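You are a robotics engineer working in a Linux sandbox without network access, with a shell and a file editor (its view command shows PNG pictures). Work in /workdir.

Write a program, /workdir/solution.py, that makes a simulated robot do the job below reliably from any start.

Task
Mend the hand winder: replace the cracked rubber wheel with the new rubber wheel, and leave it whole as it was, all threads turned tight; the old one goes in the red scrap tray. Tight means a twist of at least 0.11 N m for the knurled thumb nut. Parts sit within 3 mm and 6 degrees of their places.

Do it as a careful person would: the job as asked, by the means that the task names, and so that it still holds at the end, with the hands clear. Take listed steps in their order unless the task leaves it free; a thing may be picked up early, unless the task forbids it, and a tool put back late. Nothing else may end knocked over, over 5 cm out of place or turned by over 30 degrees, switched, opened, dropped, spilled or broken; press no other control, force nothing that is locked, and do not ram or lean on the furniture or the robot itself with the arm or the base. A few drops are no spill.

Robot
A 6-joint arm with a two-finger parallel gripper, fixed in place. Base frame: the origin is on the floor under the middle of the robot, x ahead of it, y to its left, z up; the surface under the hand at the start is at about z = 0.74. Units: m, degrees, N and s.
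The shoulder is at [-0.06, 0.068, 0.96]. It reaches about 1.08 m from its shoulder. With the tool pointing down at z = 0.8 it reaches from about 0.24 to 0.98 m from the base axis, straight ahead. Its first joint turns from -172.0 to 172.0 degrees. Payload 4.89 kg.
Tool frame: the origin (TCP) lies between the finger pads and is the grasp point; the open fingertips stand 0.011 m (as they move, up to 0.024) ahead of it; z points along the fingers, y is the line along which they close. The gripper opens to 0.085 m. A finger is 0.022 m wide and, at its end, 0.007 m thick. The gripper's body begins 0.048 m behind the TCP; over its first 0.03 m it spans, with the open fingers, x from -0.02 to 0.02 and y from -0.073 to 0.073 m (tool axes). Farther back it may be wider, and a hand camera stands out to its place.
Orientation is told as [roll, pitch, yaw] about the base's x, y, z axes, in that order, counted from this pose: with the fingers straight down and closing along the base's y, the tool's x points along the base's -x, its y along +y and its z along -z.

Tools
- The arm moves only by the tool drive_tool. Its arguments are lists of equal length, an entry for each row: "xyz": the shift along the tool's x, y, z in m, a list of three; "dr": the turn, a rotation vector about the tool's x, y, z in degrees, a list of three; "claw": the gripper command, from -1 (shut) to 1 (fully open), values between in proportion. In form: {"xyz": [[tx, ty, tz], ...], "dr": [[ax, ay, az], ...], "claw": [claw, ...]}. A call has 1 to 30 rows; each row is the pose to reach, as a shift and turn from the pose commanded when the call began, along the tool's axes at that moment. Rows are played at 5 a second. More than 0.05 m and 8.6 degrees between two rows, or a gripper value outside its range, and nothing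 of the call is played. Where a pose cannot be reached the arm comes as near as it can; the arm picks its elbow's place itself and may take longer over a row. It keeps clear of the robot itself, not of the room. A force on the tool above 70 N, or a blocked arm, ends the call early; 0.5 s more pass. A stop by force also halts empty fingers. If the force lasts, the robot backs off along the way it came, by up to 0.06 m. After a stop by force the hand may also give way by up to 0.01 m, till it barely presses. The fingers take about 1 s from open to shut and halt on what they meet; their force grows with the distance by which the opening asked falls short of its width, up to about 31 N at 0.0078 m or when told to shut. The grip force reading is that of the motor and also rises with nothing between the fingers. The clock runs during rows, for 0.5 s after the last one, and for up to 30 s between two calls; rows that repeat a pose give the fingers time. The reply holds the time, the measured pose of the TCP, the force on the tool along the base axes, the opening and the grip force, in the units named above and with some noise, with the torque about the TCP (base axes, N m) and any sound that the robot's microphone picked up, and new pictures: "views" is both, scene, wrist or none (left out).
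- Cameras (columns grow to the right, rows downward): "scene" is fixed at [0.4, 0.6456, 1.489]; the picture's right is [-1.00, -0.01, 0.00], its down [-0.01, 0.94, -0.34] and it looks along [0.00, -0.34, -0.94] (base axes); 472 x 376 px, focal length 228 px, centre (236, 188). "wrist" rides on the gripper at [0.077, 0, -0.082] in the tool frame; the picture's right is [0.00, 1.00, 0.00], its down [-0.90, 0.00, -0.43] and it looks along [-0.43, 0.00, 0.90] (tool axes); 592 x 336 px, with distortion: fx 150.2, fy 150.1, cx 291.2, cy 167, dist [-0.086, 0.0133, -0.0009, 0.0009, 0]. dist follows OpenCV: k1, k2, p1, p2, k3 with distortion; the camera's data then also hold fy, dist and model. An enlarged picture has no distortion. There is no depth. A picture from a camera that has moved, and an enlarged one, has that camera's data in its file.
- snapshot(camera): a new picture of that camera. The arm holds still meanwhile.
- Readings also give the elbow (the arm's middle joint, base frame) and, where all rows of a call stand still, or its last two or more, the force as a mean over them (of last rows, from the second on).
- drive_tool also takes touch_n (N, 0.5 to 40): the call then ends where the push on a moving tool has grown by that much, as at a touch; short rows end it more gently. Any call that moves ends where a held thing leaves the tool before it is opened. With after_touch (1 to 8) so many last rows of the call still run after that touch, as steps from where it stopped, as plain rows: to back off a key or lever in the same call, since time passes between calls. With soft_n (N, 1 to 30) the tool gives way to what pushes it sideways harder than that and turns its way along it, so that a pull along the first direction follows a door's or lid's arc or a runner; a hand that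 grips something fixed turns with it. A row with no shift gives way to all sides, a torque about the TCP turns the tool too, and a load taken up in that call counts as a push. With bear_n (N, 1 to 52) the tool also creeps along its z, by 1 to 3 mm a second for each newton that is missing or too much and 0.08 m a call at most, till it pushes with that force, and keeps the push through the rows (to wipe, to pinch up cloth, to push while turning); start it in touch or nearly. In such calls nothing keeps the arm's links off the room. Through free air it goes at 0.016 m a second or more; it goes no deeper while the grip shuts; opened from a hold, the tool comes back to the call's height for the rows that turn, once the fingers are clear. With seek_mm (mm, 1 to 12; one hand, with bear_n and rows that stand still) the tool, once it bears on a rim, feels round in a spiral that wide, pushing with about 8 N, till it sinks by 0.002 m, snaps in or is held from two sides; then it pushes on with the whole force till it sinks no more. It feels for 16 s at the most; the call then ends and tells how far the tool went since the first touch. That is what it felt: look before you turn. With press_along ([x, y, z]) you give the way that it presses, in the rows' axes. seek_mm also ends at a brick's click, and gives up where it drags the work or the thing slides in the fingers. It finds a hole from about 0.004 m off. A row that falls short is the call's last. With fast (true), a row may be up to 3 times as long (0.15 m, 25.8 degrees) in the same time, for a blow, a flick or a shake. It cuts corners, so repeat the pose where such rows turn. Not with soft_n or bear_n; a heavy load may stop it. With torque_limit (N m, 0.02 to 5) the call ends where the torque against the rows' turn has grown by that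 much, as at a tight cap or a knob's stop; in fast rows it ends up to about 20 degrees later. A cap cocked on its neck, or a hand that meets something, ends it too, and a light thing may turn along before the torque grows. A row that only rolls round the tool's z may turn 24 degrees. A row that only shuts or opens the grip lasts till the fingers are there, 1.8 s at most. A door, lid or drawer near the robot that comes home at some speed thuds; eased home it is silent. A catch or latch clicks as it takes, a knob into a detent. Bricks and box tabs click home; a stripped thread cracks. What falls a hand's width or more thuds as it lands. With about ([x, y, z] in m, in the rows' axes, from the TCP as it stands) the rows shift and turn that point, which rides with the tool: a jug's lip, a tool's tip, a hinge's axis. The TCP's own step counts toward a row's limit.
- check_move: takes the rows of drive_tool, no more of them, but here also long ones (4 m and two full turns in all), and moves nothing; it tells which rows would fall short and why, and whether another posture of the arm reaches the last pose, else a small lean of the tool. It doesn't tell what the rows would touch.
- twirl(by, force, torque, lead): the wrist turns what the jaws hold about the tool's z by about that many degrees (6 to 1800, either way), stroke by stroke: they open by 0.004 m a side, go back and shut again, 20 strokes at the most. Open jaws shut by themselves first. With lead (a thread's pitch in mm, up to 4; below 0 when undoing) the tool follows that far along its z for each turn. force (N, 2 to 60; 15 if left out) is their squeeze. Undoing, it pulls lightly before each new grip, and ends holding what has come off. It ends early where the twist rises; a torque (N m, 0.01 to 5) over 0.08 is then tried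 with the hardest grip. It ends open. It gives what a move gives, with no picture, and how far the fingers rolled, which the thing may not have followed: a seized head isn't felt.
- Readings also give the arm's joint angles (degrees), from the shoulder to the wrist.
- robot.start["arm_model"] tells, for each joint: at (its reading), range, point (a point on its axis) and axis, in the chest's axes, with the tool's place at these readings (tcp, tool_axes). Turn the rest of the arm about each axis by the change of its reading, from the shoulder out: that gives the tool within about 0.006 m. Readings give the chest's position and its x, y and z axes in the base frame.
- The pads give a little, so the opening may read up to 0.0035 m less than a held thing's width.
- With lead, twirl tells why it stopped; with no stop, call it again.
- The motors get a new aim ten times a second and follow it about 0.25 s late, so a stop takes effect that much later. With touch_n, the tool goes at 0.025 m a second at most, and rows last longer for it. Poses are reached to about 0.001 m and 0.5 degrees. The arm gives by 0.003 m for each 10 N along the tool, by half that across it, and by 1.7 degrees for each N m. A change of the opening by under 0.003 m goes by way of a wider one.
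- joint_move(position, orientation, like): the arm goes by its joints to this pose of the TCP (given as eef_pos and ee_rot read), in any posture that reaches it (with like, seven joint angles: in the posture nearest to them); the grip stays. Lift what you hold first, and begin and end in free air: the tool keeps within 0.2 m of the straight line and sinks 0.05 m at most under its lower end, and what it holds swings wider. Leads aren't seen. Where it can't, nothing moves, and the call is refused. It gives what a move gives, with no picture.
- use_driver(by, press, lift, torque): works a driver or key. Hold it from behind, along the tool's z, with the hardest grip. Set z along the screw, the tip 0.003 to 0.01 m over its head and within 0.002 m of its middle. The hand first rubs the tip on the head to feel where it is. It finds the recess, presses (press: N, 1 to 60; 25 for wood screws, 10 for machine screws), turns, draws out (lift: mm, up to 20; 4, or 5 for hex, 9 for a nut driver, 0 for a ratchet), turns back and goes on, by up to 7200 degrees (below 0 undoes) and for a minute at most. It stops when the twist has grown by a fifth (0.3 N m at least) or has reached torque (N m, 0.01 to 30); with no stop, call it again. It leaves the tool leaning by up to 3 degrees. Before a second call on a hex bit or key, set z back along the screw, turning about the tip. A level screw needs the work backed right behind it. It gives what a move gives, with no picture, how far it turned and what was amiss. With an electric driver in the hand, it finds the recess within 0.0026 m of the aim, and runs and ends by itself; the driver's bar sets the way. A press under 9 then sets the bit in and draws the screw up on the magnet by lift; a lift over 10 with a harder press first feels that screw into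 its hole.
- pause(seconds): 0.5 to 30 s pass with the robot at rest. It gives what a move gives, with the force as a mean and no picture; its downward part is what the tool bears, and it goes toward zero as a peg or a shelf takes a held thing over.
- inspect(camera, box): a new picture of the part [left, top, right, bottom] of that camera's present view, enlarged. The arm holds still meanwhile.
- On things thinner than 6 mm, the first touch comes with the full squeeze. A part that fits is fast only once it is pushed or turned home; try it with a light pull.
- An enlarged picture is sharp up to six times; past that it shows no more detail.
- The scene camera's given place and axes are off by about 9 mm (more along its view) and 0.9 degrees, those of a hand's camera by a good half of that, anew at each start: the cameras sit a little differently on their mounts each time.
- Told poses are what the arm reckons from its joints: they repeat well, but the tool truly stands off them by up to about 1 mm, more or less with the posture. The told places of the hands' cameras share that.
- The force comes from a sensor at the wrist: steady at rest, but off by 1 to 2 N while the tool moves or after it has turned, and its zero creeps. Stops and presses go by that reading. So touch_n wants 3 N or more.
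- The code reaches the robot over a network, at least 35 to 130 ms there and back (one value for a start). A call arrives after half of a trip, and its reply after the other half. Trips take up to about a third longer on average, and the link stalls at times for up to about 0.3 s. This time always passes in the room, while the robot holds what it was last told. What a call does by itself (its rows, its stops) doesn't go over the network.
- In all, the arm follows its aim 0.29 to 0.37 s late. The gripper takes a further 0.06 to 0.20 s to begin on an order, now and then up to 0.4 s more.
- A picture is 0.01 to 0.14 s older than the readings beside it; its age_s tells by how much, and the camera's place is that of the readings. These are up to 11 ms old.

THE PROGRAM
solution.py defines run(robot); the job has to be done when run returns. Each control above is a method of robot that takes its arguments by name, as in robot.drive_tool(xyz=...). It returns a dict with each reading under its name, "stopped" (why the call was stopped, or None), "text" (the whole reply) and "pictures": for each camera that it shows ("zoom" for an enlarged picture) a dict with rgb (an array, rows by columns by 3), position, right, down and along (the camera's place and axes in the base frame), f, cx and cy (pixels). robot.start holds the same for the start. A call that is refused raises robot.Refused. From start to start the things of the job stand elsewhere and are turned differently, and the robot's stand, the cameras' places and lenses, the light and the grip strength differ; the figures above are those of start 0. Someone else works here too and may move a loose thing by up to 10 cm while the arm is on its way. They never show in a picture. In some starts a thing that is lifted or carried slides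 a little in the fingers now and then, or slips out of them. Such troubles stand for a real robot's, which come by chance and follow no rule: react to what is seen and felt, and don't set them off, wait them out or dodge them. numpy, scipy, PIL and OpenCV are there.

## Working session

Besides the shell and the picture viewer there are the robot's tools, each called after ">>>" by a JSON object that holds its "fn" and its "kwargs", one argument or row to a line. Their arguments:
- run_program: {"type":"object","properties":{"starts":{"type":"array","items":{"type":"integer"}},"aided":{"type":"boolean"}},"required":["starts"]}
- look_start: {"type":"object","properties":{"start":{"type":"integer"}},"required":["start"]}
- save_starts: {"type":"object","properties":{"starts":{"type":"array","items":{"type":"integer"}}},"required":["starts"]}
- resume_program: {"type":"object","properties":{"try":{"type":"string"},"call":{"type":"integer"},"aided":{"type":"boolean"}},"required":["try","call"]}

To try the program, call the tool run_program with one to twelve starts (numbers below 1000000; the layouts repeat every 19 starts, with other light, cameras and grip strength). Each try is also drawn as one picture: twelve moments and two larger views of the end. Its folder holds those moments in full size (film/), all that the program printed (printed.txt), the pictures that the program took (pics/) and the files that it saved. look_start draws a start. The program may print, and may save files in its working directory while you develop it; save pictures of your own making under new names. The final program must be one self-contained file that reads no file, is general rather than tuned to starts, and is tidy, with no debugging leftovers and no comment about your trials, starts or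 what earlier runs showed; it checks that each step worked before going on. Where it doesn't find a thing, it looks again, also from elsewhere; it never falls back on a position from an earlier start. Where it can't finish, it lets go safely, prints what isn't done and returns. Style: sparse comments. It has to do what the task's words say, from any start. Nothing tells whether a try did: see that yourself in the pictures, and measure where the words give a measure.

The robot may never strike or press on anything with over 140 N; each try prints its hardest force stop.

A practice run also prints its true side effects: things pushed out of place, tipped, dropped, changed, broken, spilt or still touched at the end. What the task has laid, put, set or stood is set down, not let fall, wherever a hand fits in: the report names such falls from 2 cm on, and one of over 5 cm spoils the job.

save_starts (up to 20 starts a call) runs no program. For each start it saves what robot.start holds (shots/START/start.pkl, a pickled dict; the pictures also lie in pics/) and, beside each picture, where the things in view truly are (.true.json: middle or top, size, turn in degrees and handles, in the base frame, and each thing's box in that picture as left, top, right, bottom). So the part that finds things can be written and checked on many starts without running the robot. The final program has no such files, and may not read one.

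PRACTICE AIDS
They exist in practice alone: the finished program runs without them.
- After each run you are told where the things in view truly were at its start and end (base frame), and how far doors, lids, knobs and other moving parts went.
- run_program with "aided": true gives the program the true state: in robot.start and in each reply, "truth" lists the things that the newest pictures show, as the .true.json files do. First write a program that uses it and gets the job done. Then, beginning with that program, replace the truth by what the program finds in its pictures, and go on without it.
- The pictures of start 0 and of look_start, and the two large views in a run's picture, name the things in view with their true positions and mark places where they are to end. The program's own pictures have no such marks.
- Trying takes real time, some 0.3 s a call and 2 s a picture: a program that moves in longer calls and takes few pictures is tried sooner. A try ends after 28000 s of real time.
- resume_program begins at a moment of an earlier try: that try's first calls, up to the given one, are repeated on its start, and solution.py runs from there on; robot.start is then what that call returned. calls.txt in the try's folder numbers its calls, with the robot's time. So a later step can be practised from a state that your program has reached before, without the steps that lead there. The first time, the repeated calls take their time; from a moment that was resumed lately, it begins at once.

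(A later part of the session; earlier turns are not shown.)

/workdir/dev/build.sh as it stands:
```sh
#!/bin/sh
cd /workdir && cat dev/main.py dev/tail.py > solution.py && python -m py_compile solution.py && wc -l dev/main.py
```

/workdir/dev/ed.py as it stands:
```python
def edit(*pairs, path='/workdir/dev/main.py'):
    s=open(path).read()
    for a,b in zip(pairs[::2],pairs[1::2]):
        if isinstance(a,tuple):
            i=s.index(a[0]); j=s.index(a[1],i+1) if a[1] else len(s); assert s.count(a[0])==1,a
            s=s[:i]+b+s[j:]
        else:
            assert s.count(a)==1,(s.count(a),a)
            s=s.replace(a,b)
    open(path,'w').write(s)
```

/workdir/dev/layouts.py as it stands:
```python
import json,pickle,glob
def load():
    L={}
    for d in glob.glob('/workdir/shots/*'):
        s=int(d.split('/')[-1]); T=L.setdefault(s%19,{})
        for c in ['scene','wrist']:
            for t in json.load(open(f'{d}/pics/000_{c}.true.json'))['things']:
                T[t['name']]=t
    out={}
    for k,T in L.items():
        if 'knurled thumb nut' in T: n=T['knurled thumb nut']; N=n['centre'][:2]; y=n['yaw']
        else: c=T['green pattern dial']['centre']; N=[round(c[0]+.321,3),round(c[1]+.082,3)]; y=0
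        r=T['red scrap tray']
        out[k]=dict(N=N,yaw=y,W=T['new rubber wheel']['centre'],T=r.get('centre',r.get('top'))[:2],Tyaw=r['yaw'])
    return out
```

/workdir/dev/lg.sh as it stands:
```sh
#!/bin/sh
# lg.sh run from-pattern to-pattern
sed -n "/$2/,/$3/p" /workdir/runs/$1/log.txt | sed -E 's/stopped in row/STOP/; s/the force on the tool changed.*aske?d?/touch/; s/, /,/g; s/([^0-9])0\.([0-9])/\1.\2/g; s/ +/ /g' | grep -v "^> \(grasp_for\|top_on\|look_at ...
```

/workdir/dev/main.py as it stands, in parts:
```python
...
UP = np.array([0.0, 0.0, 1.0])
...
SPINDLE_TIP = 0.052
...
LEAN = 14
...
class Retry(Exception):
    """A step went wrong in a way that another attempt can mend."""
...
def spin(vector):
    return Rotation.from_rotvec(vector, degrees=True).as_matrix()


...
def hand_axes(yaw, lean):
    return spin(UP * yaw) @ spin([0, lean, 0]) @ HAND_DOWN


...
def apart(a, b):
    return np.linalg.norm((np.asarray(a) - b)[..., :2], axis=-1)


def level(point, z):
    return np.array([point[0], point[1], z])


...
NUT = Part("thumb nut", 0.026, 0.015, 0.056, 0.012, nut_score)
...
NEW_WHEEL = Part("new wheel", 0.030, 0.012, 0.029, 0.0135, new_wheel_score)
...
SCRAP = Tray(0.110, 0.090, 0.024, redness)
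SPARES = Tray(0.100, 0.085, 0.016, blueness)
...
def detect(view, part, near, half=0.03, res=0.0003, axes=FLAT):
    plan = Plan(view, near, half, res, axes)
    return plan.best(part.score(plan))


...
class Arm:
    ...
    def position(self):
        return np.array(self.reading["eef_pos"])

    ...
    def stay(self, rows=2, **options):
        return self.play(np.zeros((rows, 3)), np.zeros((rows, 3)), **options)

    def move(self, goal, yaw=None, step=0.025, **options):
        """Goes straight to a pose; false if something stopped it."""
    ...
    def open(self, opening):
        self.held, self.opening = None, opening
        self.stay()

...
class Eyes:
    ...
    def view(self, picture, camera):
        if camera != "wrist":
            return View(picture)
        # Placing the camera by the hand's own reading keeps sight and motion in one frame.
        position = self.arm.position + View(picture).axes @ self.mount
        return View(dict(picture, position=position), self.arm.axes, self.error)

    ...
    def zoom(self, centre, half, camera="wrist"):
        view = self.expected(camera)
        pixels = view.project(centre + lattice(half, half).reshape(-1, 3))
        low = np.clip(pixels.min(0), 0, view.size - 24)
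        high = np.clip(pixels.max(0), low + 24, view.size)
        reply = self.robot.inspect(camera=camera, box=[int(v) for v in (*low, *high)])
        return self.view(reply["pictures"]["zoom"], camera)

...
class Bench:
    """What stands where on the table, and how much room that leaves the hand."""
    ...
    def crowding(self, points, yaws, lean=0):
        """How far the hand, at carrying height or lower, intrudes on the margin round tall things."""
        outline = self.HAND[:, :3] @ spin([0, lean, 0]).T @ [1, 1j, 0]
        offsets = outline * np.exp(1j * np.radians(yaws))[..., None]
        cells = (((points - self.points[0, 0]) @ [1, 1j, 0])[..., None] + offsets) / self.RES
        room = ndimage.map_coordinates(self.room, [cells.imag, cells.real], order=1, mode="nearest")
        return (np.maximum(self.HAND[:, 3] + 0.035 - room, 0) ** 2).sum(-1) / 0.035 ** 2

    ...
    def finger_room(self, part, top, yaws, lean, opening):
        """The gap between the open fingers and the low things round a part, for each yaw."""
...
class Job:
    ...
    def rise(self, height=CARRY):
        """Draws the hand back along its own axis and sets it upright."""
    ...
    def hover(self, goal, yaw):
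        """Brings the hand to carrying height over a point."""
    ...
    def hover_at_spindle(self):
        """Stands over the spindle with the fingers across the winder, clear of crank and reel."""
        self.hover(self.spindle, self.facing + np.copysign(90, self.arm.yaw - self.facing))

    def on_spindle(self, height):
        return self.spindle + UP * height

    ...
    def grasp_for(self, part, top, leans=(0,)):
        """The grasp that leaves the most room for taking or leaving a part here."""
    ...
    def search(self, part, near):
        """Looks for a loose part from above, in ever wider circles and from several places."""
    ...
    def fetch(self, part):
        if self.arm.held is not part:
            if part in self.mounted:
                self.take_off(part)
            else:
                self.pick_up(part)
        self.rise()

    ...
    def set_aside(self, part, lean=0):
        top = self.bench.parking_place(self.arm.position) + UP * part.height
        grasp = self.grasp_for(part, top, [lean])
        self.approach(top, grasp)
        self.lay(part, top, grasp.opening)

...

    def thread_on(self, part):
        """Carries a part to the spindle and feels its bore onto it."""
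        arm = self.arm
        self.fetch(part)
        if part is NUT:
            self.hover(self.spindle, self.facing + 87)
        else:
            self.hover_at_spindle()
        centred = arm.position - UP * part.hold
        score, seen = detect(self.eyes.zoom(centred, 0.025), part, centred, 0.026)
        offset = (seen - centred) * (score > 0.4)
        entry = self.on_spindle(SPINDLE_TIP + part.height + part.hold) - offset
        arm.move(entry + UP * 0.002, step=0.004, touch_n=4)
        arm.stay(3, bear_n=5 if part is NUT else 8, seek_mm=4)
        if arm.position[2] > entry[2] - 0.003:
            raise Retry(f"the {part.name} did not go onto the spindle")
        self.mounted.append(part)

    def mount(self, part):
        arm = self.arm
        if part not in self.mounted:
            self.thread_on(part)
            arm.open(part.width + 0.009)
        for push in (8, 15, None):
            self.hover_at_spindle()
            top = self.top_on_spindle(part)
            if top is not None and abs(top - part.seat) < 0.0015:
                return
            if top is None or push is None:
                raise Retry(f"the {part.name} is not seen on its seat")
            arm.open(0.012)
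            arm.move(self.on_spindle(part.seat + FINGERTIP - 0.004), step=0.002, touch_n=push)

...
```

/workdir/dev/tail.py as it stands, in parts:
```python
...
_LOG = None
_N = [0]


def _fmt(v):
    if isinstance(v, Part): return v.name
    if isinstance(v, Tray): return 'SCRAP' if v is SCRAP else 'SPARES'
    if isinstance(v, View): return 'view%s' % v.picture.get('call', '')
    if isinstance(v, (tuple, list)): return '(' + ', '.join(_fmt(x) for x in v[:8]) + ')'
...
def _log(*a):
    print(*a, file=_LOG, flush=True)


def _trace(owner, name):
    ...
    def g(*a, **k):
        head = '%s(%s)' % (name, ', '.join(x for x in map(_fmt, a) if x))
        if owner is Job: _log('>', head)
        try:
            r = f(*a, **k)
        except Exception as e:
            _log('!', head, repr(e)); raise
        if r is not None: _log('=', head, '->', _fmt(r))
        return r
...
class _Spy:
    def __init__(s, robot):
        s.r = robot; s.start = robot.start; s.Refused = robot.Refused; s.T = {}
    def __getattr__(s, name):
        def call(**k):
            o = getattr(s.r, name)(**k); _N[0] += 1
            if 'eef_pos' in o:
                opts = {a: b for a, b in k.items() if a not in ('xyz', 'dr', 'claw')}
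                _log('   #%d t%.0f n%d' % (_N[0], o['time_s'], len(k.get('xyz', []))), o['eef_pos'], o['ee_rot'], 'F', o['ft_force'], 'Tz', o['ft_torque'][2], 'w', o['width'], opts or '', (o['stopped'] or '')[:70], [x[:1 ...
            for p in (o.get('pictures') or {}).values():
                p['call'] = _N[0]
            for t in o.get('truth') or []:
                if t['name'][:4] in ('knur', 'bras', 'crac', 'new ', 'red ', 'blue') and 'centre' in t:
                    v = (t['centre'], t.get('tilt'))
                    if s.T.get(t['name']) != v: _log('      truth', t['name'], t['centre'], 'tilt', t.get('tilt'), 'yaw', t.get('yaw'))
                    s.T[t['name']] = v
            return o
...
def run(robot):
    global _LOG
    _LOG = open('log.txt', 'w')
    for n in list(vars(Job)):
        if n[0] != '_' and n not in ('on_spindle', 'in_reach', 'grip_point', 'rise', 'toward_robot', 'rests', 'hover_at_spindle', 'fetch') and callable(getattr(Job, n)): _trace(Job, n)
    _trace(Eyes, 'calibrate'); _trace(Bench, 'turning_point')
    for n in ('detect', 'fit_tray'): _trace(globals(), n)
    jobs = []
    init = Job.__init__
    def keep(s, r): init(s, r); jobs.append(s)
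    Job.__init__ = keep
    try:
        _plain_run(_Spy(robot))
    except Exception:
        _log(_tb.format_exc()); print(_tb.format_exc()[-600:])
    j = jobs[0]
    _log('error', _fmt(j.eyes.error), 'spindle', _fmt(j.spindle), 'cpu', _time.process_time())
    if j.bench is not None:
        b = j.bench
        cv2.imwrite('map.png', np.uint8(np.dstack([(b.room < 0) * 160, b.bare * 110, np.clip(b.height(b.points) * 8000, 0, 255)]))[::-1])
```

```bash
cd /workdir && python dev/sm.py 013; for r in 60 73 75; do echo == $r; grep -n -m1 "^! " runs/013_start$r/log.txt | cut -d: -f1 | while read n; do sed -n "$((n-12)),$((n+26))p" runs/013_start$r/log.txt | sed -E 's/stopped in row/STOP/; s/, /,/g; s/([^0-9])0\.([0-9])/\1.\2/g; s/ +/ /g' | grep -v "^> \(grasp_for\|top_on\|look_at\|fly\|hover\)\|fit_tray\|turning" | cut -c1-160; done; done
```

```text
60 L3 search 2 0 twist ['0.175'] top ['0.05662'] minscore [0.74, 0.89, 0.64, 0.79] tilt {} []
61 L4 search 1 0 twist ['0.1675'] top ['0.05597'] minscore [0.69, 0.88, 0.61, 0.79] tilt {} []
63 L6 search 1 0 twist ['0.1825'] top ['0.05652'] minscore [0.76, 0.86, 0.59, 0.77] tilt {} []
65 L8 search 1 0 twist ['0.025', '0.16'] top ['0.05651'] minscore [0.69, 0.87, 0.61, 0.78] tilt {} []
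67 L10 search 1 0 twist ['0.0025', '0.01', '0.1925'] top ['0.05631'] minscore [0.76, 0.88, 0.63, 0.76] tilt {} []
69 L12 search 1 0 twist [] top ['0.05578'] minscore [0.88, 0.87, 0.65, 0.79] tilt {} []
70 L13 search 1 0 twist ['0.185'] top ['0.05662'] minscore [0.74, 0.88, 0.68, 0.81] tilt {} []
71 L14 search 1 0 twist ['0.1875'] top ['0.05614'] minscore [0.74, 0.87, 0.62, 0.79] tilt {} []
72 L15 search 1 0 twist ['0.19'] top ['0.0564'] minscore [0.72, 0.87, 0.69, 0.79] tilt {} []
73 L16 search 2 0 twist ['0.18'] top ['0.05636'] minscore [0.73, 0.88, 0.63, 0.78] tilt {} []
74 L17 search 1 0 twist ['0.255'] top ['0.05635'] minscore [0.7, 0.88, 0.62, 0.79] tilt {} []
75 L18 search 2 0 twist ['0.0175', '0.185'] top ['0.05652'] minscore [0.71, 0.87, 0.61, 0.77] tilt {} []
== 60
= detect(view152,new wheel,[.3803,.3507,.7517],.045,.0004) -> (.9684,[.3802,.3521,.7517])
= look_at(new wheel) -> True
 #153 t286 n19 [.3808,.352,.765] [-.1,.1,133.6] F [.2,.0,-1.2] Tz -.01 w .0437 {'touch_n': 5} 
 #154 t287 n2 [.3808,.352,.765] [-.2,.1,133.6] F [-.3,.2,-.9] Tz -.01 w .03 
 #155 t288 n1 [.3808,.352,.765] [-.2,.1,133.6] F [-.1,.1,-.7] Tz .0 w .03 
 #156 t291 n9 [.3802,.3517,.8521] [-.1,.1,133.6] F [-.6,.2,-1.4] Tz -.01 w .03 
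 #157 t292 n4 [.4069,.4096,.8513] [-.2,.1,133.6] F [-.3,.9,-1.7] Tz -.02 w .03 
 #158 t294 n5 [.4069,.4096,.8512] [-.1,.1,-179.6] F [-.2,.2,-1.0] Tz .0 w .03 
 #159 t296 n14 [.4803,.5159,.8509] [.4,-.2,-179.6] F [.0,-.1,-1.9] Tz .0 w .0207 STOP 8: the held thing left the tool; the commanded pose is ['thud']
! hover([.5838,.6667,.7397],180.7) Retry('the new wheel left the fingers')
! thread_on(new wheel) Retry('the new wheel left the fingers')
! mount(new wheel) Retry('the new wheel left the fingers')
> recover(new wheel)
 #160 t298 n2 [.4798,.5149,.8516] [.4,-.2,-179.6] F [-.6,.6,-1.3] Tz .0 w .0395 
> search(new wheel,[.4803,.5159,.7517])
 #161 t299 n2 [.4799,.5149,.8516] [.4,-.2,-179.6] F [-.8,.8,-1.0] Tz .0 w .0851 
 #162 t302 n9 [.4794,.5133,1.0803] [-.2,-.2,-179.6] F [.6,.5,-1.3] Tz -.02 w .0851 
 #163 t305 n13 [.4797,.516,1.0803] [.0,.0,90.8] F [-1.1,-.2,-1.1] Tz -.03 w .0851 
= detect(view165,new wheel,[.4803,.5159,.7517],.125,.0006) -> (.9463,[.423,.4325,.7517])
> mount(new wheel)
> thread_on(new wheel)
> pick_up(new wheel)
= grasp_for(new wheel,[.423,.4325,.7517],(0,14,-14)) -> (90.8,0,.044)
 #166 t308 n2 [.4797,.5159,1.0802] [.0,.0,90.8] F [-.6,.0,-.3] Tz -.03 w .0445 
> approach([.423,.4325,.7517],(90.8,0,.044))
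 #167 t310 n6 [.4224,.4321,1.0799] [.0,.0,90.8] F [.0,.7,-.1] Tz -.03 w .0445 
 #168 t313 n11 [.4235,.432,.8513] [.0,.0,90.8] F [-1.0,.5,-1.2] Tz -.02 w .0445 
= detect(view169,new wheel,[.423,.4325,.7517],.045,.0004) -> (.9672,[.4228,.4335,.7517])
= look_at(new wheel) -> True
== 73
= grasp_for(bobbin,[.3744,.5672,.7517],(0,14,-14)) -> (179.8,0,.039)
 #159 t308 n2 [.4339,.6665,.8519] [-.1,.1,179.8] F [-.7,.1,.4] Tz .01 w .0387 
> approach([.3744,.5672,.7517],(179.8,0,.039))
 #160 t310 n6 [.3749,.5678,.8519] [-.1,.1,179.8] F [.0,.1,-.2] Tz .03 w .0387 
= detect(view161,bobbin,[.3744,.5672,.7517],.045,.0004) -> (.9183,[.3743,.5671,.7517])
= look_at(bobbin) -> True
 #162 t314 n19 [.3742,.567,.7648] [-.1,.1,179.8] F [-.6,.1,.6] Tz .02 w .0387 {'touch_n': 5} 
 #163 t316 n2 [.3742,.5671,.7648] [-.1,.1,179.8] F [-.7,.3,.7] Tz .02 w .016 
 #164 t317 n1 [.3742,.5671,.7648] [-.1,.1,179.8] F [-.4,.3,.7] Tz .02 w .016 
! pick_up(bobbin) Retry('the fingers missed the bobbin')
! thread_on(bobbin) Retry('the fingers missed the bobbin')
! mount(bobbin) Retry('the fingers missed the bobbin')
> recover(bobbin)
 #165 t318 n2 [.3742,.5671,.7648] [-.1,.1,179.8] F [-.2,.4,.7] Tz .03 w .0348 
 #166 t321 n9 [.3743,.5668,.8519] [.2,-.1,179.8] F [.0,-.3,.9] Tz .0 w .0348 
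> mount(bobbin)
> thread_on(bobbin)
> pick_up(bobbin)
= grasp_for(bobbin,[.3743,.5671,.7517],(0,14,-14)) -> (179.8,0,.039)
 #167 t322 n2 [.3743,.5668,.8519] [.2,-.1,179.8] F [-.1,-.1,.8] Tz .01 w .0387 
> approach([.3743,.5671,.7517],(179.8,0,.039))
= detect(view168,bobbin,[.3743,.5671,.7517],.045,.0004) -> (.05646,[.3408,.61,.7517])
= look_at(bobbin) -> False
> search(bobbin,[.3743,.5671,.7517])
 #169 t325 n2 [.3743,.5668,.8519] [.2,-.1,179.8] F [.0,-.4,.5] Tz .0 w .0852 
 #170 t327 n9 [.3749,.5672,1.0802] [.2,-.1,179.8] F [.0,-.6,.4] Tz -.02 w .0852 
 #171 t331 n13 [.3747,.5673,1.0801] [.2,-.2,90.4] F [1.2,-.7,.6] Tz -.01 w .0852 
= detect(view173,bobbin,[.3743,.5671,.7517],.125,.0006) -> (.8431,[.3771,.4981,.7517])
= grasp_for(bobbin,[.3771,.4981,.7517],(0,14,-14)) -> (90.4,0,.039)
== 75
 #164 t292 n2 [.4837,.6163,.8521] [.1,.1,-179.3] F [-.2,.0,.3] Tz -.03 w .0387 
> approach([.6076,.5374,.7519],(157.5,0,.039))
 #165 t294 n4 [.4837,.6163,.8522] [.1,.1,157.3] F [.2,.9,.1] Tz -.02 w .0387 
 #166 t296 n7 [.6077,.5371,.8522] [.1,.1,157.4] F [-.3,.4,-.1] Tz -.01 w .0387 
= detect(view167,bobbin,[.6076,.5374,.7519],.045,.0004) -> (.8986,[.6074,.5377,.7519])
= look_at(bobbin) -> True
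 #168 t300 n19 [.6072,.5378,.7654] [.1,.1,157.4] F [1.2,-.8,.0] Tz .01 w .0387 {'touch_n': 5} 
 #169 t302 n2 [.6072,.5379,.7654] [.1,.1,157.4] F [.9,-.8,.0] Tz .01 w .0156 
 #170 t303 n1 [.6072,.5379,.7654] [.1,.1,157.4] F [.5,-.7,-.2] Tz .0 w .0156 
! pick_up(bobbin) Retry('the fingers missed the bobbin')
! thread_on(bobbin) Retry('the fingers missed the bobbin')
! mount(bobbin) Retry('the fingers missed the bobbin')
> recover(bobbin)
 #171 t304 n2 [.6072,.5379,.7654] [.1,.1,157.4] F [.6,-.7,.1] Tz .0 w .0348 
 #172 t306 n9 [.6074,.5379,.8519] [.1,.1,157.4] F [1.5,.1,-.1] Tz -.01 w .0348 
> mount(bobbin)
> thread_on(bobbin)
> pick_up(bobbin)
= grasp_for(bobbin,[.6074,.5377,.7519],(0,14,-14)) -> (157.4,0,.039)
 #173 t308 n2 [.6074,.5379,.8519] [.1,.1,157.4] F [1.2,-.4,.4] Tz -.01 w .0387 
> approach([.6074,.5377,.7519],(157.4,0,.039))
= detect(view174,bobbin,[.6074,.5377,.7519],.045,.0004) -> (.06366,[.571,.4989,.7519])
= look_at(bobbin) -> False
> search(bobbin,[.6074,.5377,.7519])
 #175 t310 n2 [.6074,.5379,.8519] [.1,.1,157.4] F [.8,-.1,.3] Tz -.01 w .0852 
 #176 t312 n9 [.6087,.5375,1.0802] [.0,-.3,157.4] F [.4,-.4,.6] Tz -.01 w .0848 
 #177 t314 n10 [.6078,.5375,1.0806] [.0,-.2,90.6] F [.5,-.1,1.6] Tz .02 w .0852 
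= detect(view179,bobbin,[.6074,.5377,.7519],.125,.0006) -> (.7776,[.5839,.4491,.7519])
= grasp_for(bobbin,[.5839,.4491,.7519],(0,14,-14)) -> (90.6,0,.039)
```

```bash
cd /workdir && sh dev/lg.sh 013_start69 "> mount(new" "> mount(bob" 150 | grep -v "^> hover\|turning\|^! [tm]" | head -70; sh dev/lg.sh 013_start69 "> screw_on" "XXX" 150 | grep -v "^> hover\|turning\|^! s" | head -34
```

```text
> mount(new wheel)
> thread_on(new wheel)
> pick_up(new wheel)
= grasp_for(new wheel,[.6282,.1129,.7519],(0,14,-14)) -> (46.24,0,.044)
 #142 t266 n2 [.6574,-.2011,.8518] [.2,-.3,90.7] F [-.2,.1,-1.0] Tz -.02 w .0445 
> approach([.6282,.1129,.7519],(46.24,0,.044))
 #143 t269 n13 [.5921,.0801,.8522] [.1,-.1,90.7] F [.2,-1.0,-.1] Tz -.01 w .0445 
 #144 t271 n5 [.5921,.08,.8522] [.3,.1,46.6] F [-1.7,.0,-2.4] Tz .02 w .0445 
 #145 t272 n3 [.6274,.1131,.8514] [.3,.2,46.7] F [-2.1,-.2,-1.7] Tz .03 w .0445 
= detect(view146,new wheel,[.6282,.1129,.7519],.045,.0004) -> (.9748,[.6288,.1143,.7519])
= look_at(new wheel) -> True
 #147 t275 n19 [.628,.1132,.8214] [-.3,-.2,46.6] F [-.5,.0,.9] Tz -.01 w .0445 {'touch_n': 5} STOP 8: touch 
! pick_up(new wheel) Retry('the fingers met something over the new wheel')
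> recover(new wheel)
 #148 t276 n2 [.6278,.1131,.8217] [-.3,.1,46.6] F [-.9,-.7,1.0] Tz -.02 w .0403 
 #149 t277 n4 [.628,.1132,.8517] [.2,.5,46.6] F [.1,.7,.0] Tz -.02 w .0403 
> mount(new wheel)
> thread_on(new wheel)
> pick_up(new wheel)
= grasp_for(new wheel,[.6288,.1143,.7519],(0,14,-14)) -> (139.4,0,.044)
 #150 t279 n2 [.628,.1131,.8517] [.2,.5,46.6] F [.4,.7,-.3] Tz -.01 w .0445 
> approach([.6288,.1143,.7519],(139.4,0,.044))
 #151 t280 n3 [.5791,.1132,.8526] [.1,.3,46.6] F [.6,.5,.4] Tz .0 w .0445 
 #152 t282 n7 [.579,.1135,.8523] [.3,-.2,139.4] F [3.5,-.4,2.9] Tz -.05 w .0445 
 #153 t284 n4 [.6254,.1147,.8517] [-.8,.5,140.1] F [-11.0,-2.5,3.8] Tz .39 w .0439 
= detect(view154,new wheel,[.6288,.1143,.7519],.045,.0004) -> (.973,[.6286,.1142,.7519])
= look_at(new wheel) -> True
 #155 t285 n19 [.6259,.1149,.8511] [-1.1,.7,140.6] F [-8.5,-.1,2.4] Tz .34 w .0445 {'touch_n': 5} STOP 2: touch 
! pick_up(new wheel) Retry('the fingers met something over the new wheel')
> recover(new wheel)
 #156 t286 n2 [.6263,.1152,.8526] [-.6,.9,140.6] F [-10.6,1.7,3.6] Tz .49 w .0403 
> mount(new wheel)
> thread_on(new wheel)
> pick_up(new wheel)
= grasp_for(new wheel,[.6286,.1142,.7519],(0,14,-14)) -> (-28.64,0,.044)
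 #157 t288 n2 [.6265,.1153,.8526] [-.8,1.1,140.8] F [-.3,.3,-.7] Tz .04 w .0445 
> approach([.6286,.1142,.7519],(-28.64,0,.044))
 #158 t289 n3 [.581,.1154,.8524] [1.6,-.7,139.7] F [.6,-.3,.1] Tz -.01 w .0445 
 #159 t292 n11 [.5807,.1155,.8527] [-1.4,.7,-28.7] F [-5.6,2.2,-6.3] Tz .09 w .0445 
 #160 t293 n3 [.63,.1148,.852] [-.9,.6,-29.2] F [-5.6,2.0,-6.2] Tz .11 w .0445 
= detect(view161,new wheel,[.6286,.1142,.7519],.045,.0004) -> (.9783,[.6286,.114,.7519])
= look_at(new wheel) -> True
 #162 t298 n19 [.6295,.1138,.7659] [-.4,.4,-29.2] F [-.1,.2,.5] Tz .01 w .0445 {'touch_n': 5} 
 #163 t300 n2 [.6295,.1138,.7661] [-.4,.4,-28.7] F [.5,-.1,.9] Tz .0 w .0301 
 #164 t301 n1 [.6295,.1138,.7661] [-.4,.4,-28.7] F [.0,.1,.8] Tz .0 w .0301 
 #165 t304 n9 [.6284,.1135,.8517] [.0,.0,-28.7] F [-.1,-.3,-.1] Tz -.02 w .0301 
 #166 t305 n4 [.5978,.0644,.8515] [-.1,-.3,-28.7] F [-.1,.4,.3] Tz .01 w .0301 
 #167 t307 n6 [.5979,.0648,.852] [.0,-.2,-89.0] F [-2.2,.8,-1.6] Tz .05 w .0301 
 #168 t311 n14 [.7672,-.184,.8513] [.0,-.2,-89.0] F [-2.2,1.1,-1.7] Tz .04 w .0301 
= detect(view169,new wheel,[.7672,-.184,.8378],.026) -> (.9506,[.7672,-.1834,.8378])
 #170 t314 n10 [.7673,-.184,.8196] [.0,-.2,-89.0] F [.3,-.4,-.1] Tz .02 w .0301 {'touch_n': 4} 
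 #171 t322 n3 [.7668,-.1848,.7829] [.3,.6,-88.9] F [.4,1.4,.7] Tz .0 w .0301 {'bear_n': 8,'seek_mm': 4} STOP 3: it sank and bears again,or is held fro
 #172 t323 n2 [.7668,-.1848,.7829] [.3,.6,-88.9] F [.4,-.1,.4] Tz .0 w .0396 
 #173 t326 n7 [.7664,-.1844,.8522] [.0,.2,-88.9] F [.3,-.8,-.2] Tz -.02 w .0396 
= detect(view174,new wheel,[.7669,-.1839,.7689],.022,.00025) -> (.7898,[.7666,-.184,.7689])
= top_on_spindle(new wheel) -> .02922
> attempt(bobbin)
> mount(bobbin)
> screw_on(thumb nut)
> thread_on(thumb nut)
> pick_up(thumb nut)
= grasp_for(thumb nut,[.6788,-.3004,.7549],(0,14,-14)) -> (-88.8,0,.04)
 #189 t358 n2 [.7666,-.1845,.8516] [-.2,.0,-88.8] F [-.1,-.6,.2] Tz .0 w .0403 
> approach([.6788,-.3004,.7549],(-88.8,0,.04))
 #190 t360 n7 [.679,-.301,.8519] [.1,.1,-88.8] F [.3,.2,-.2] Tz .0 w .0403 
= detect(view191,thumb nut,[.6788,-.3004,.7549],.045,.0004) -> (.8847,[.6787,-.3003,.7549])
= look_at(thumb nut) -> True
 #192 t365 n19 [.6789,-.3008,.7674] [.0,.1,-88.8] F [.2,-.5,.2] Tz .02 w .0403 {'touch_n': 5} 
 #193 t367 n2 [.6788,-.3008,.7675] [.0,.1,-88.8] F [.4,-.2,.4] Tz .01 w .0259 
 #194 t368 n1 [.6789,-.3008,.7675] [.0,.1,-88.8] F [-.4,-.3,.2] Tz .01 w .0259 
 #195 t371 n9 [.6788,-.3001,.8511] [.0,.1,-88.8] F [.2,.0,-.7] Tz .0 w .0259 
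 #196 t374 n11 [.6789,-.3004,.8513] [-.1,.1,87.8] F [6.9,-2.2,6.1] Tz -.1 w .0259 
 #197 t376 n7 [.7665,-.1842,.8519] [-.1,.1,87.7] F [6.5,-2.4,6.1] Tz -.1 w .0259 
= detect(view198,thumb nut,[.7665,-.1842,.8399],.026) -> (.6963,[.7661,-.1871,.8399])
 #199 t378 n9 [.7671,-.1812,.8228] [-.1,.1,87.8] F [-.2,.2,.9] Tz .01 w .0259 {'touch_n': 4} STOP 9: touch 
 #200 t385 n3 [.7671,-.1839,.8182] [-.2,.3,87.7] F [-.2,.7,1.4] Tz .01 w .0259 {'bear_n': 5,'seek_mm': 4} STOP 3: it sank and bears again,or is held f
! thread_on(thumb nut) Retry('the thumb nut did not go onto the spindle')
> recover(thumb nut)
 #201 t386 n4 [.7673,-.1834,.8523] [.2,.0,87.7] F [.2,.2,-.2] Tz .0 w .0259 
> screw_on(thumb nut)
> thread_on(thumb nut)
= detect(view202,thumb nut,[.7673,-.1834,.8403],.026) -> (.7065,[.7669,-.1867,.8403])
 #203 t389 n9 [.7678,-.1805,.8234] [.2,.0,87.8] F [-.3,-.2,.5] Tz .01 w .0259 {'touch_n': 4} STOP 9: touch 
 #204 t396 n3 [.767,-.1835,.8187] [.1,.1,87.8] F [.0,-.4,1.3] Tz .02 w .0259 {'bear_n': 5,'seek_mm': 4} STOP 3: it sank and bears again,or is held fro
! thread_on(thumb nut) Retry('the thumb nut did not go onto the spindle')
> recover(thumb nut)
 #205 t398 n4 [.7672,-.183,.8517] [.2,.1,87.7] F [-.1,.2,-.9] Tz .0 w .0259 
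> screw_on(thumb nut)
> thread_on(thumb nut)
= detect(view206,thumb nut,[.7672,-.183,.8397],.026) -> (.6592,[.7666,-.1867,.8397])
 #207 t400 n9 [.7677,-.1804,.8237] [.2,.1,87.7] F [-.1,-.3,.9] Tz .02 w .0259 {'touch_n': 4} STOP 9: touch 
 #208 t407 n3 [.7671,-.183,.8191] [.1,.4,87.8] F [1.2,-.3,.4] Tz .02 w .0259 {'bear_n': 5,'seek_mm': 4} STOP 3: it sank and bears again,or is held fro
```

```bash
cd /workdir && python - <<'E'
import re,glob,numpy as np
for d in sorted(glob.glob('runs/01[23]_start*')):
    L=open(d+'/log.txt').read().split('\n'); out=[]
    for i,l in enumerate(L):
        m=re.match(r'= detect\(view(\d+), (\w+).*?(\[.*?\]), 0.026\) -> \(([\d.]+), (\[.*\])\)',l)
        if m:
            z=re.search(r'(\[.*?\])',L[i+2])
            out.append(f"{m[2][:3]}#{m[1]} {float(m[4]):.2f} {np.round((np.array(eval(m[5]))-eval(m[3]))[:2]*1e3,1).tolist()} z{eval(z[1])[2]}")
    lay=[]
    for i,l in enumerate(L):
        m=re.match(r'> lay\((\w+).*?(\[.*?\])',l)
        if m:
            z=re.search(r'(\[.*?\])',L[i+2]); lay.append(round((eval(z[1])[2]-eval(m[2])[2])*1e3,1))
    print(d[5:],out[:3],lay)
E
ls runs/013_start69/pics | tail -32 | grep png | tr '\n' ' '
```

```text
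012_start38 ['new#151 0.95 [-0.4, 0.0] z0.8', 'bob#165 0.89 [-0.4, 0.1] z0.8', 'thu#180 0.75 [-0.7, 0.1] z0.802'] [0.7, 3.0, 2.7]
012_start40 ['new#153 0.96 [0.0, 0.0] z0.799', 'bob#167 0.88 [0.5, 0.0] z0.799', 'thu#182 0.73 [-1.5, 0.1] z0.802'] [0.2, 0.5, 2.2]
012_start41 [] []
012_start43 ['new#159 0.94 [3.4, 0.3] z0.798', 'bob#176 0.88 [-0.3, 0.0] z0.8', 'thu#192 0.69 [-0.5, -0.1] z0.802'] [1.0, 2.3, 2.0]
012_start44 ['new#151 0.90 [-1.2, 0.3] z0.802', 'bob#168 0.89 [0.3, 0.1] z0.799', 'thu#185 0.72 [-0.1, -0.2] z0.802'] [-0.2, 2.1, 1.8]
012_start45 ['new#154 0.97 [0.2, -0.2] z0.8', 'bob#179 0.90 [-0.6, -0.2] z0.8', 'thu#194 0.76 [-0.7, 0.0] z0.802'] [1.0, 0.3, 1.0]
012_start47 ['new#154 0.96 [-0.4, -0.1] z0.799', 'bob#168 0.89 [-0.8, 0.0] z0.799', 'thu#183 0.68 [-0.6, -0.2] z0.802'] [-0.1, 1.2, 1.9]
012_start48 ['new#158 0.96 [0.1, 0.0] z0.801', 'bob#172 0.85 [-0.5, 0.1] z0.8', 'thu#187 0.66 [0.4, -0.2] z0.802'] [-0.7, 0.6, 1.3]
012_start49 ['new#154 0.96 [-0.1, -0.1] z0.8', 'bob#169 0.87 [0.9, -0.1] z0.799', 'thu#185 0.73 [0.2, -0.1] z0.801'] [1.1, 2.4, 2.1]
012_start50 [] [0.7, 2.0, 2.7]
012_start51 [] []
012_start53 [] []
013_start60 ['new#176 0.96 [-0.1, 0.0] z0.7841', 'bob#191 0.88 [-0.5, 0.1] z0.7942', 'thu#206 0.73 [-0.8, 0.1] z0.8141'] [12.2, 13.1, 13.8]
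013_start61 ['new#156 0.96 [0.2, 0.1] z0.7826', 'bob#173 0.85 [0.1, 0.1] z0.7942', 'thu#189 0.73 [-0.1, -0.1] z0.8141'] [11.9, 13.4, 13.9]
013_start63 ['new#156 0.81 [-0.8, 0.1] z0.805', 'bob#173 0.89 [0.3, 0.2] z0.7936', 'thu#191 0.76 [0.0, -0.1] z0.8137'] [12.0, 13.7, 13.9]
013_start65 ['new#154 0.96 [0.0, 0.0] z0.7826', 'bob#168 0.86 [-0.1, -0.1] z0.7943', 'thu#194 0.73 [-0.5, -0.3] z0.8137'] [12.3, 15.5, 13.6]
013_start67 ['new#149 0.95 [-0.7, -0.1] z0.7833', 'bob#163 0.87 [0.0, 0.0] z0.7943', 'thu#178 0.74 [-0.6, 0.0] z0.8138'] [12.0, 13.4, 13.3]
013_start69 ['new#169 0.95 [0.0, 0.6] z0.7829', 'bob#183 0.87 [0.1, -0.3] z0.7936', 'thu#198 0.70 [-0.4, -2.9] z0.8182'] [11.9, 13.7, 13.8, 19.7]
013_start70 ['new#160 0.96 [-1.1, -0.1] z0.7832', 'bob#174 0.87 [0.2, 0.0] z0.7945', 'thu#195 0.78 [-0.4, 0.2] z0.8137'] [12.5, 13.1, 14.0]
013_start71 ['new#160 0.97 [-0.5, -0.1] z0.7819', 'bob#176 0.88 [-0.2, -0.1] z0.7944', 'thu#190 0.74 [0.1, -0.1] z0.8141'] [12.6, 13.8, 13.1]
013_start72 ['new#155 0.97 [-0.8, -0.2] z0.7823', 'bob#174 0.89 [-0.6, -0.1] z0.7935', 'thu#188 0.70 [-0.3, -0.3] z0.8131'] [12.3, 13.5, 13.3]
013_start73 ['new#153 0.96 [-0.5, 0.1] z0.7823', 'bob#184 0.88 [0.4, 0.1] z0.7946', 'thu#198 0.78 [-0.8, 0.0] z0.8143'] [11.8, 13.8, 13.3]
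013_start74 ['new#159 0.96 [-0.9, -0.1] z0.7827', 'bob#174 0.88 [-0.3, 0.0] z0.7943', 'thu#190 0.72 [0.0, -0.1] z0.8136'] [12.5, 13.8, 13.6]
013_start75 ['new#158 0.96 [-0.7, 0.0] z0.7829', 'bob#190 0.88 [0.4, 0.1] z0.7944', 'thu#210 0.71 [-0.2, -0.1] z0.8142'] [11.6, 13.0, 13.9]
209_zoom.png 212_zoom.png 219_zoom.png 224_zoom.png 228_zoom.png 235_zoom.png 240_zoom.png 244_zoom.png 249_zoom.png 254_zoom.png 260_zoom.png 266_zoom.png 271_zoom.png 277_zoom.png 282_zoom.png 292_zoom.png 
```

```bash
cd /workdir && python - <<'E'
import sys; sys.path.insert(0,'dev')
from ed import edit
edit('''        return (np.maximum(self.HAND[:, 3] + 0.035 - room, 0) ** 2).sum(-1) / 0.035 ** 2
''','''        return np.interp(room - self.HAND[:, 3], [-0.1, 0, 0.012, 0.022, 0.04], [9, 1, 0.5, 0.1, 0]).sum(-1)
''',
'[90, 8, 3, 1, 0]','[300, 20, 6, 1, 0]',
'+ 0.5 * self.bench.crowding(top, yaws, lean)','+ 3 * self.bench.crowding(top, yaws, lean)')
E
cat > dev/t5.py <<'E'
import sys,glob,cv2,numpy as np,types
sys.path.insert(0,'/workdir/dev')
from main import *
from layouts import load
LL=load()
def job_for(k):
    d=[d for d in sorted(glob.glob('/workdir/runs/01[1-9]_start*/map.png')) if int(d.split('start')[1].split('/')[0])%19==k]
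    if not d: return None
    m=cv2.imread(d[-1])[::-1]; v=LL[k]
    j=Job.__new__(Job); j.table=.74; j.spindle=level(v['N'],.74); b=j.bench=Bench(j.spindle,v['yaw']); j.blocked=[]
    tall=m[...,0]>0; b.bare=m[...,1]>0
    b.room=(ndimage.distance_transform_edt(~tall) - ndimage.distance_transform_edt(tall)) * b.RES
    b.trays={SCRAP:(level(v['T'],.74),v['Tyaw']),SPARES:(j.spindle+spin(UP*v['yaw'])@[-.165,-.135,0],v['yaw'])}
    j.arm=types.SimpleNamespace(base=np.array([.06,0,.96]),yaw=v['yaw']+120)
    return j
if __name__=='__main__':
  for k in range(19):
    j=job_for(k)
    if not j: continue
    top=np.array(LL[k]['W'])+UP*.006
    out=[]
    for leans in ((0,),(0,LEAN,-LEAN)):
        g=j.grasp_for(NEW_WHEEL,top,leans)
        out.append((round(g.yaw),g.lean,round(g.opening,3),round(float(j.bench.crowding(top,g.yaw,g.lean)),2),round(float(j.bench.finger_room(NEW_WHEEL,top,np.array([g.yaw]),g.lean,g.opening)[0]),4)))
    print(k,*out)
E
python dev/t5.py
```

```text
0 (71, 0, 0.044, 0.0, 0.0112) (71, 0, 0.044, 0.0, 0.0112)
1 (37, 0, 0.044, 0.0, 0.0135) (37, 0, 0.044, 0.0, 0.0135)
2 (113, 0, 0.044, 0.0, 0.0121) (113, 0, 0.044, 0.0, 0.0121)
3 (140, 0, 0.044, 0.0, 1.0) (140, 0, 0.044, 0.0, 1.0)
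4 (120, 0, 0.044, 0.0, 0.0261) (120, 0, 0.044, 0.0, 0.0261)
5 (179, 0, 0.044, 0.0, 0.004) (179, 0, 0.044, 0.0, 0.004)
6 (180, 0, 0.044, 0.08, 0.004) (180, 0, 0.044, 0.08, 0.004)
7 (120, 0, 0.044, 0.0, 1.0) (120, 0, 0.044, 0.0, 1.0)
8 (121, 0, 0.044, 0.0, 0.0121) (121, 0, 0.044, 0.0, 0.0121)
9 (120, 0, 0.044, 0.0, 0.0311) (120, 0, 0.044, 0.0, 0.0311)
10 (45, 0, 0.044, 0.0, 0.007) (45, 0, 0.044, 0.0, 0.007)
11 (120, 0, 0.044, 0.0, 0.0318) (120, 0, 0.044, 0.0, 0.0318)
12 (40, 0, 0.044, 1.7, 1.0) (46, -14, 0.044, 0.19, 1.0)
13 (120, 0, 0.044, 0.0, 1.0) (120, 0, 0.044, 0.0, 1.0)
14 (120, 0, 0.044, 0.0, 0.0288) (120, 0, 0.044, 0.0, 0.0288)
15 (103, 0, 0.044, 0.0, 0.0127) (103, 0, 0.044, 0.0, 0.0127)
16 (120, 0, 0.044, 0.0, 0.0127) (120, 0, 0.044, 0.0, 0.0127)
17 (87, 0, 0.044, 2.22, 0.0028) (87, 0, 0.044, 2.22, 0.0028)
18 (134, 0, 0.044, 0.0, 0.0125) (134, 0, 0.044, 0.0, 0.0125)
```

```bash
cd /workdir && cat runs/013_start69/pics/209_zoom.json | head -c 900; echo; head -5 runs/013_start69/calls.txt; grep -n "inspect" runs/013_start69/calls.txt | tail -18 | head -8; grep -o "'seek_mm': 4} .*" -h runs/013*/log.txt | sort | uniq -c; python - <<'E'
import re
s=open('/workdir/runs/013_start69/calls.txt').read().split('\n')
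print([l[:600] for l in s if 'seek' in l][:1])
E
```

```text
{"position": [0.7667, -0.1087, 0.9337], "right": [0.9998, 0.0183, -0.0008], "down": [0.0168, -0.9045, 0.4262], "along": [0.0071, -0.4262, -0.9046], "f": 1189.1, "cx": 277.6, "cy": 175.3, "age_s": 0.038}
1 0.1 s snapshot
2 0.2 s inspect
3 2.2 s drive_tool
4 2.3 s snapshot
5 2.5 s inspect
161:161 293.3 s inspect
169:169 310.8 s inspect
174:174 325.7 s inspect
177:177 329.6 s inspect
183:183 342.9 s inspect
188:188 356.8 s inspect
191:191 360.4 s inspect
198:198 375.9 s inspect
      1 'seek_mm': 4}   
     44 'seek_mm': 4} stopped in row 3: it sank and bears again, or is held from two sides;   
[]
```

```bash
cd /workdir && python - <<'E'
import sys; sys.path.insert(0,'dev')
from ed import edit
edit(
('    def thread_on(','    def mount('),'''    def offset_in_hand(self, part):
        """How far the held part seems off the middle of the grip; sliding down shows that way too."""
        centred = self.arm.position - UP * part.hold
        view = self.eyes.zoom(centred, 0.025)
        sightings = [detect(view, part, centred, 0.026, axes=hand_axes(self.arm.yaw, tilt)) for tilt in (0, 10, -10)]
        score, seen = sightings[0]
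        square = score > 0.4 and score == max(score for score, _ in sightings)
        return (seen - centred) * (score > 0.4), square

    def thread_on(self, part):
        """Carries a part to the spindle and feels its bore onto it."""
        arm = self.arm
        for tolerance in (0.0018, 0.0024, 0.003, None):
            self.fetch(part)
            if part is NUT:
                self.hover(self.spindle, self.facing + 87)
            else:
                self.hover_at_spindle()
            offset, square = self.offset_in_hand(part)
            if tolerance is None or (square and apart(offset, 0) < tolerance):
                break
            self.set_aside(part)
        entry = self.on_spindle(SPINDLE_TIP + part.height + part.hold) - offset
        arm.move(entry + UP * 0.002, step=0.004, touch_n=4)
        arm.stay(3, bear_n=5 if part is NUT else 8, seek_mm=4)
        if arm.position[2] > entry[2] - 0.003:
            self.rise()
            self.set_aside(part)
            raise Retry(f"the {part.name} did not go onto the spindle")
        self.mounted.append(part)

''')
edit('''        def call(**k):
            o = getattr(s.r, name)(**k); _N[0] += 1
''','''        def call(**k):
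            dropped = False
            if _DROP and name == 'drive_tool' and _JOBS and _JOBS[0].arm.held and _JOBS[0].arm.held not in _JOBS[0].mounted:
                way = np.linalg.norm(k['xyz'][-1]) + np.linalg.norm(k['dr'][-1]) / 1500
                if _RNG.random() < _DROP * way and s.drops < _MAXDROPS:
                    i = _RNG.integers(len(k['xyz'])); n = min(i + 3, len(k['xyz'])); s.drops += 1
                    k = dict(xyz=k['xyz'][:n], dr=k['dr'][:n], claw=k['claw'][:i] + [0.0] * (n - i)); dropped = True
                    _log('DROP', _JOBS[0].arm.held.name)
            o = getattr(s.r, name)(**k); _N[0] += 1
            if dropped: o['stopped'] = 'the held thing left the tool'
''',
"s.T = {}\n","s.T = {}; s.drops = 0\n",
'''                p['call'] = _N[0]
''','''                p['call'] = _N[0]; p['truth'] = o.get('truth')
''',
'''_N = [0]
''','''_N = [0]
_JOBS = []
_VIEWS = {}
_DROP = 4.0
_MAXDROPS = 8
_RNG = None
''',
'''        if owner is Job: _log('>', head)
''','''        if owner is Job: _log('>', head)
        if name in ('detect', 'fit_tray') and a[0].picture.get('call') not in _VIEWS:
            p = dict(a[0].picture); p['rgb'] = cv2.imencode('.png', p['rgb'])[1]
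            _VIEWS[p.get('call')] = dict(picture=p, tool=a[0].tool, error=_JOBS[0].eyes.error, what=_fmt(a[1]), near=a[2], half=a[3:4], tcp=_JOBS[0].arm.position, held=bool(_JOBS[0].arm.held))
''',
'''    global _LOG
''','''    global _LOG, _RNG
    _RNG = np.random.default_rng(int(abs(robot.start['eef_pos'][0]) * 1e4))
''',
"jobs = []\n","jobs = _JOBS\n",
'''    if j.bench is not None:
        b = j.bench
''','''    _pickle.dump(_VIEWS, open('views.pkl', 'wb'))
    if j.bench is not None:
        b = j.bench
''',
path='dev/tail.py')
E
sh dev/build.sh
```

```text
977 dev/main.py
```

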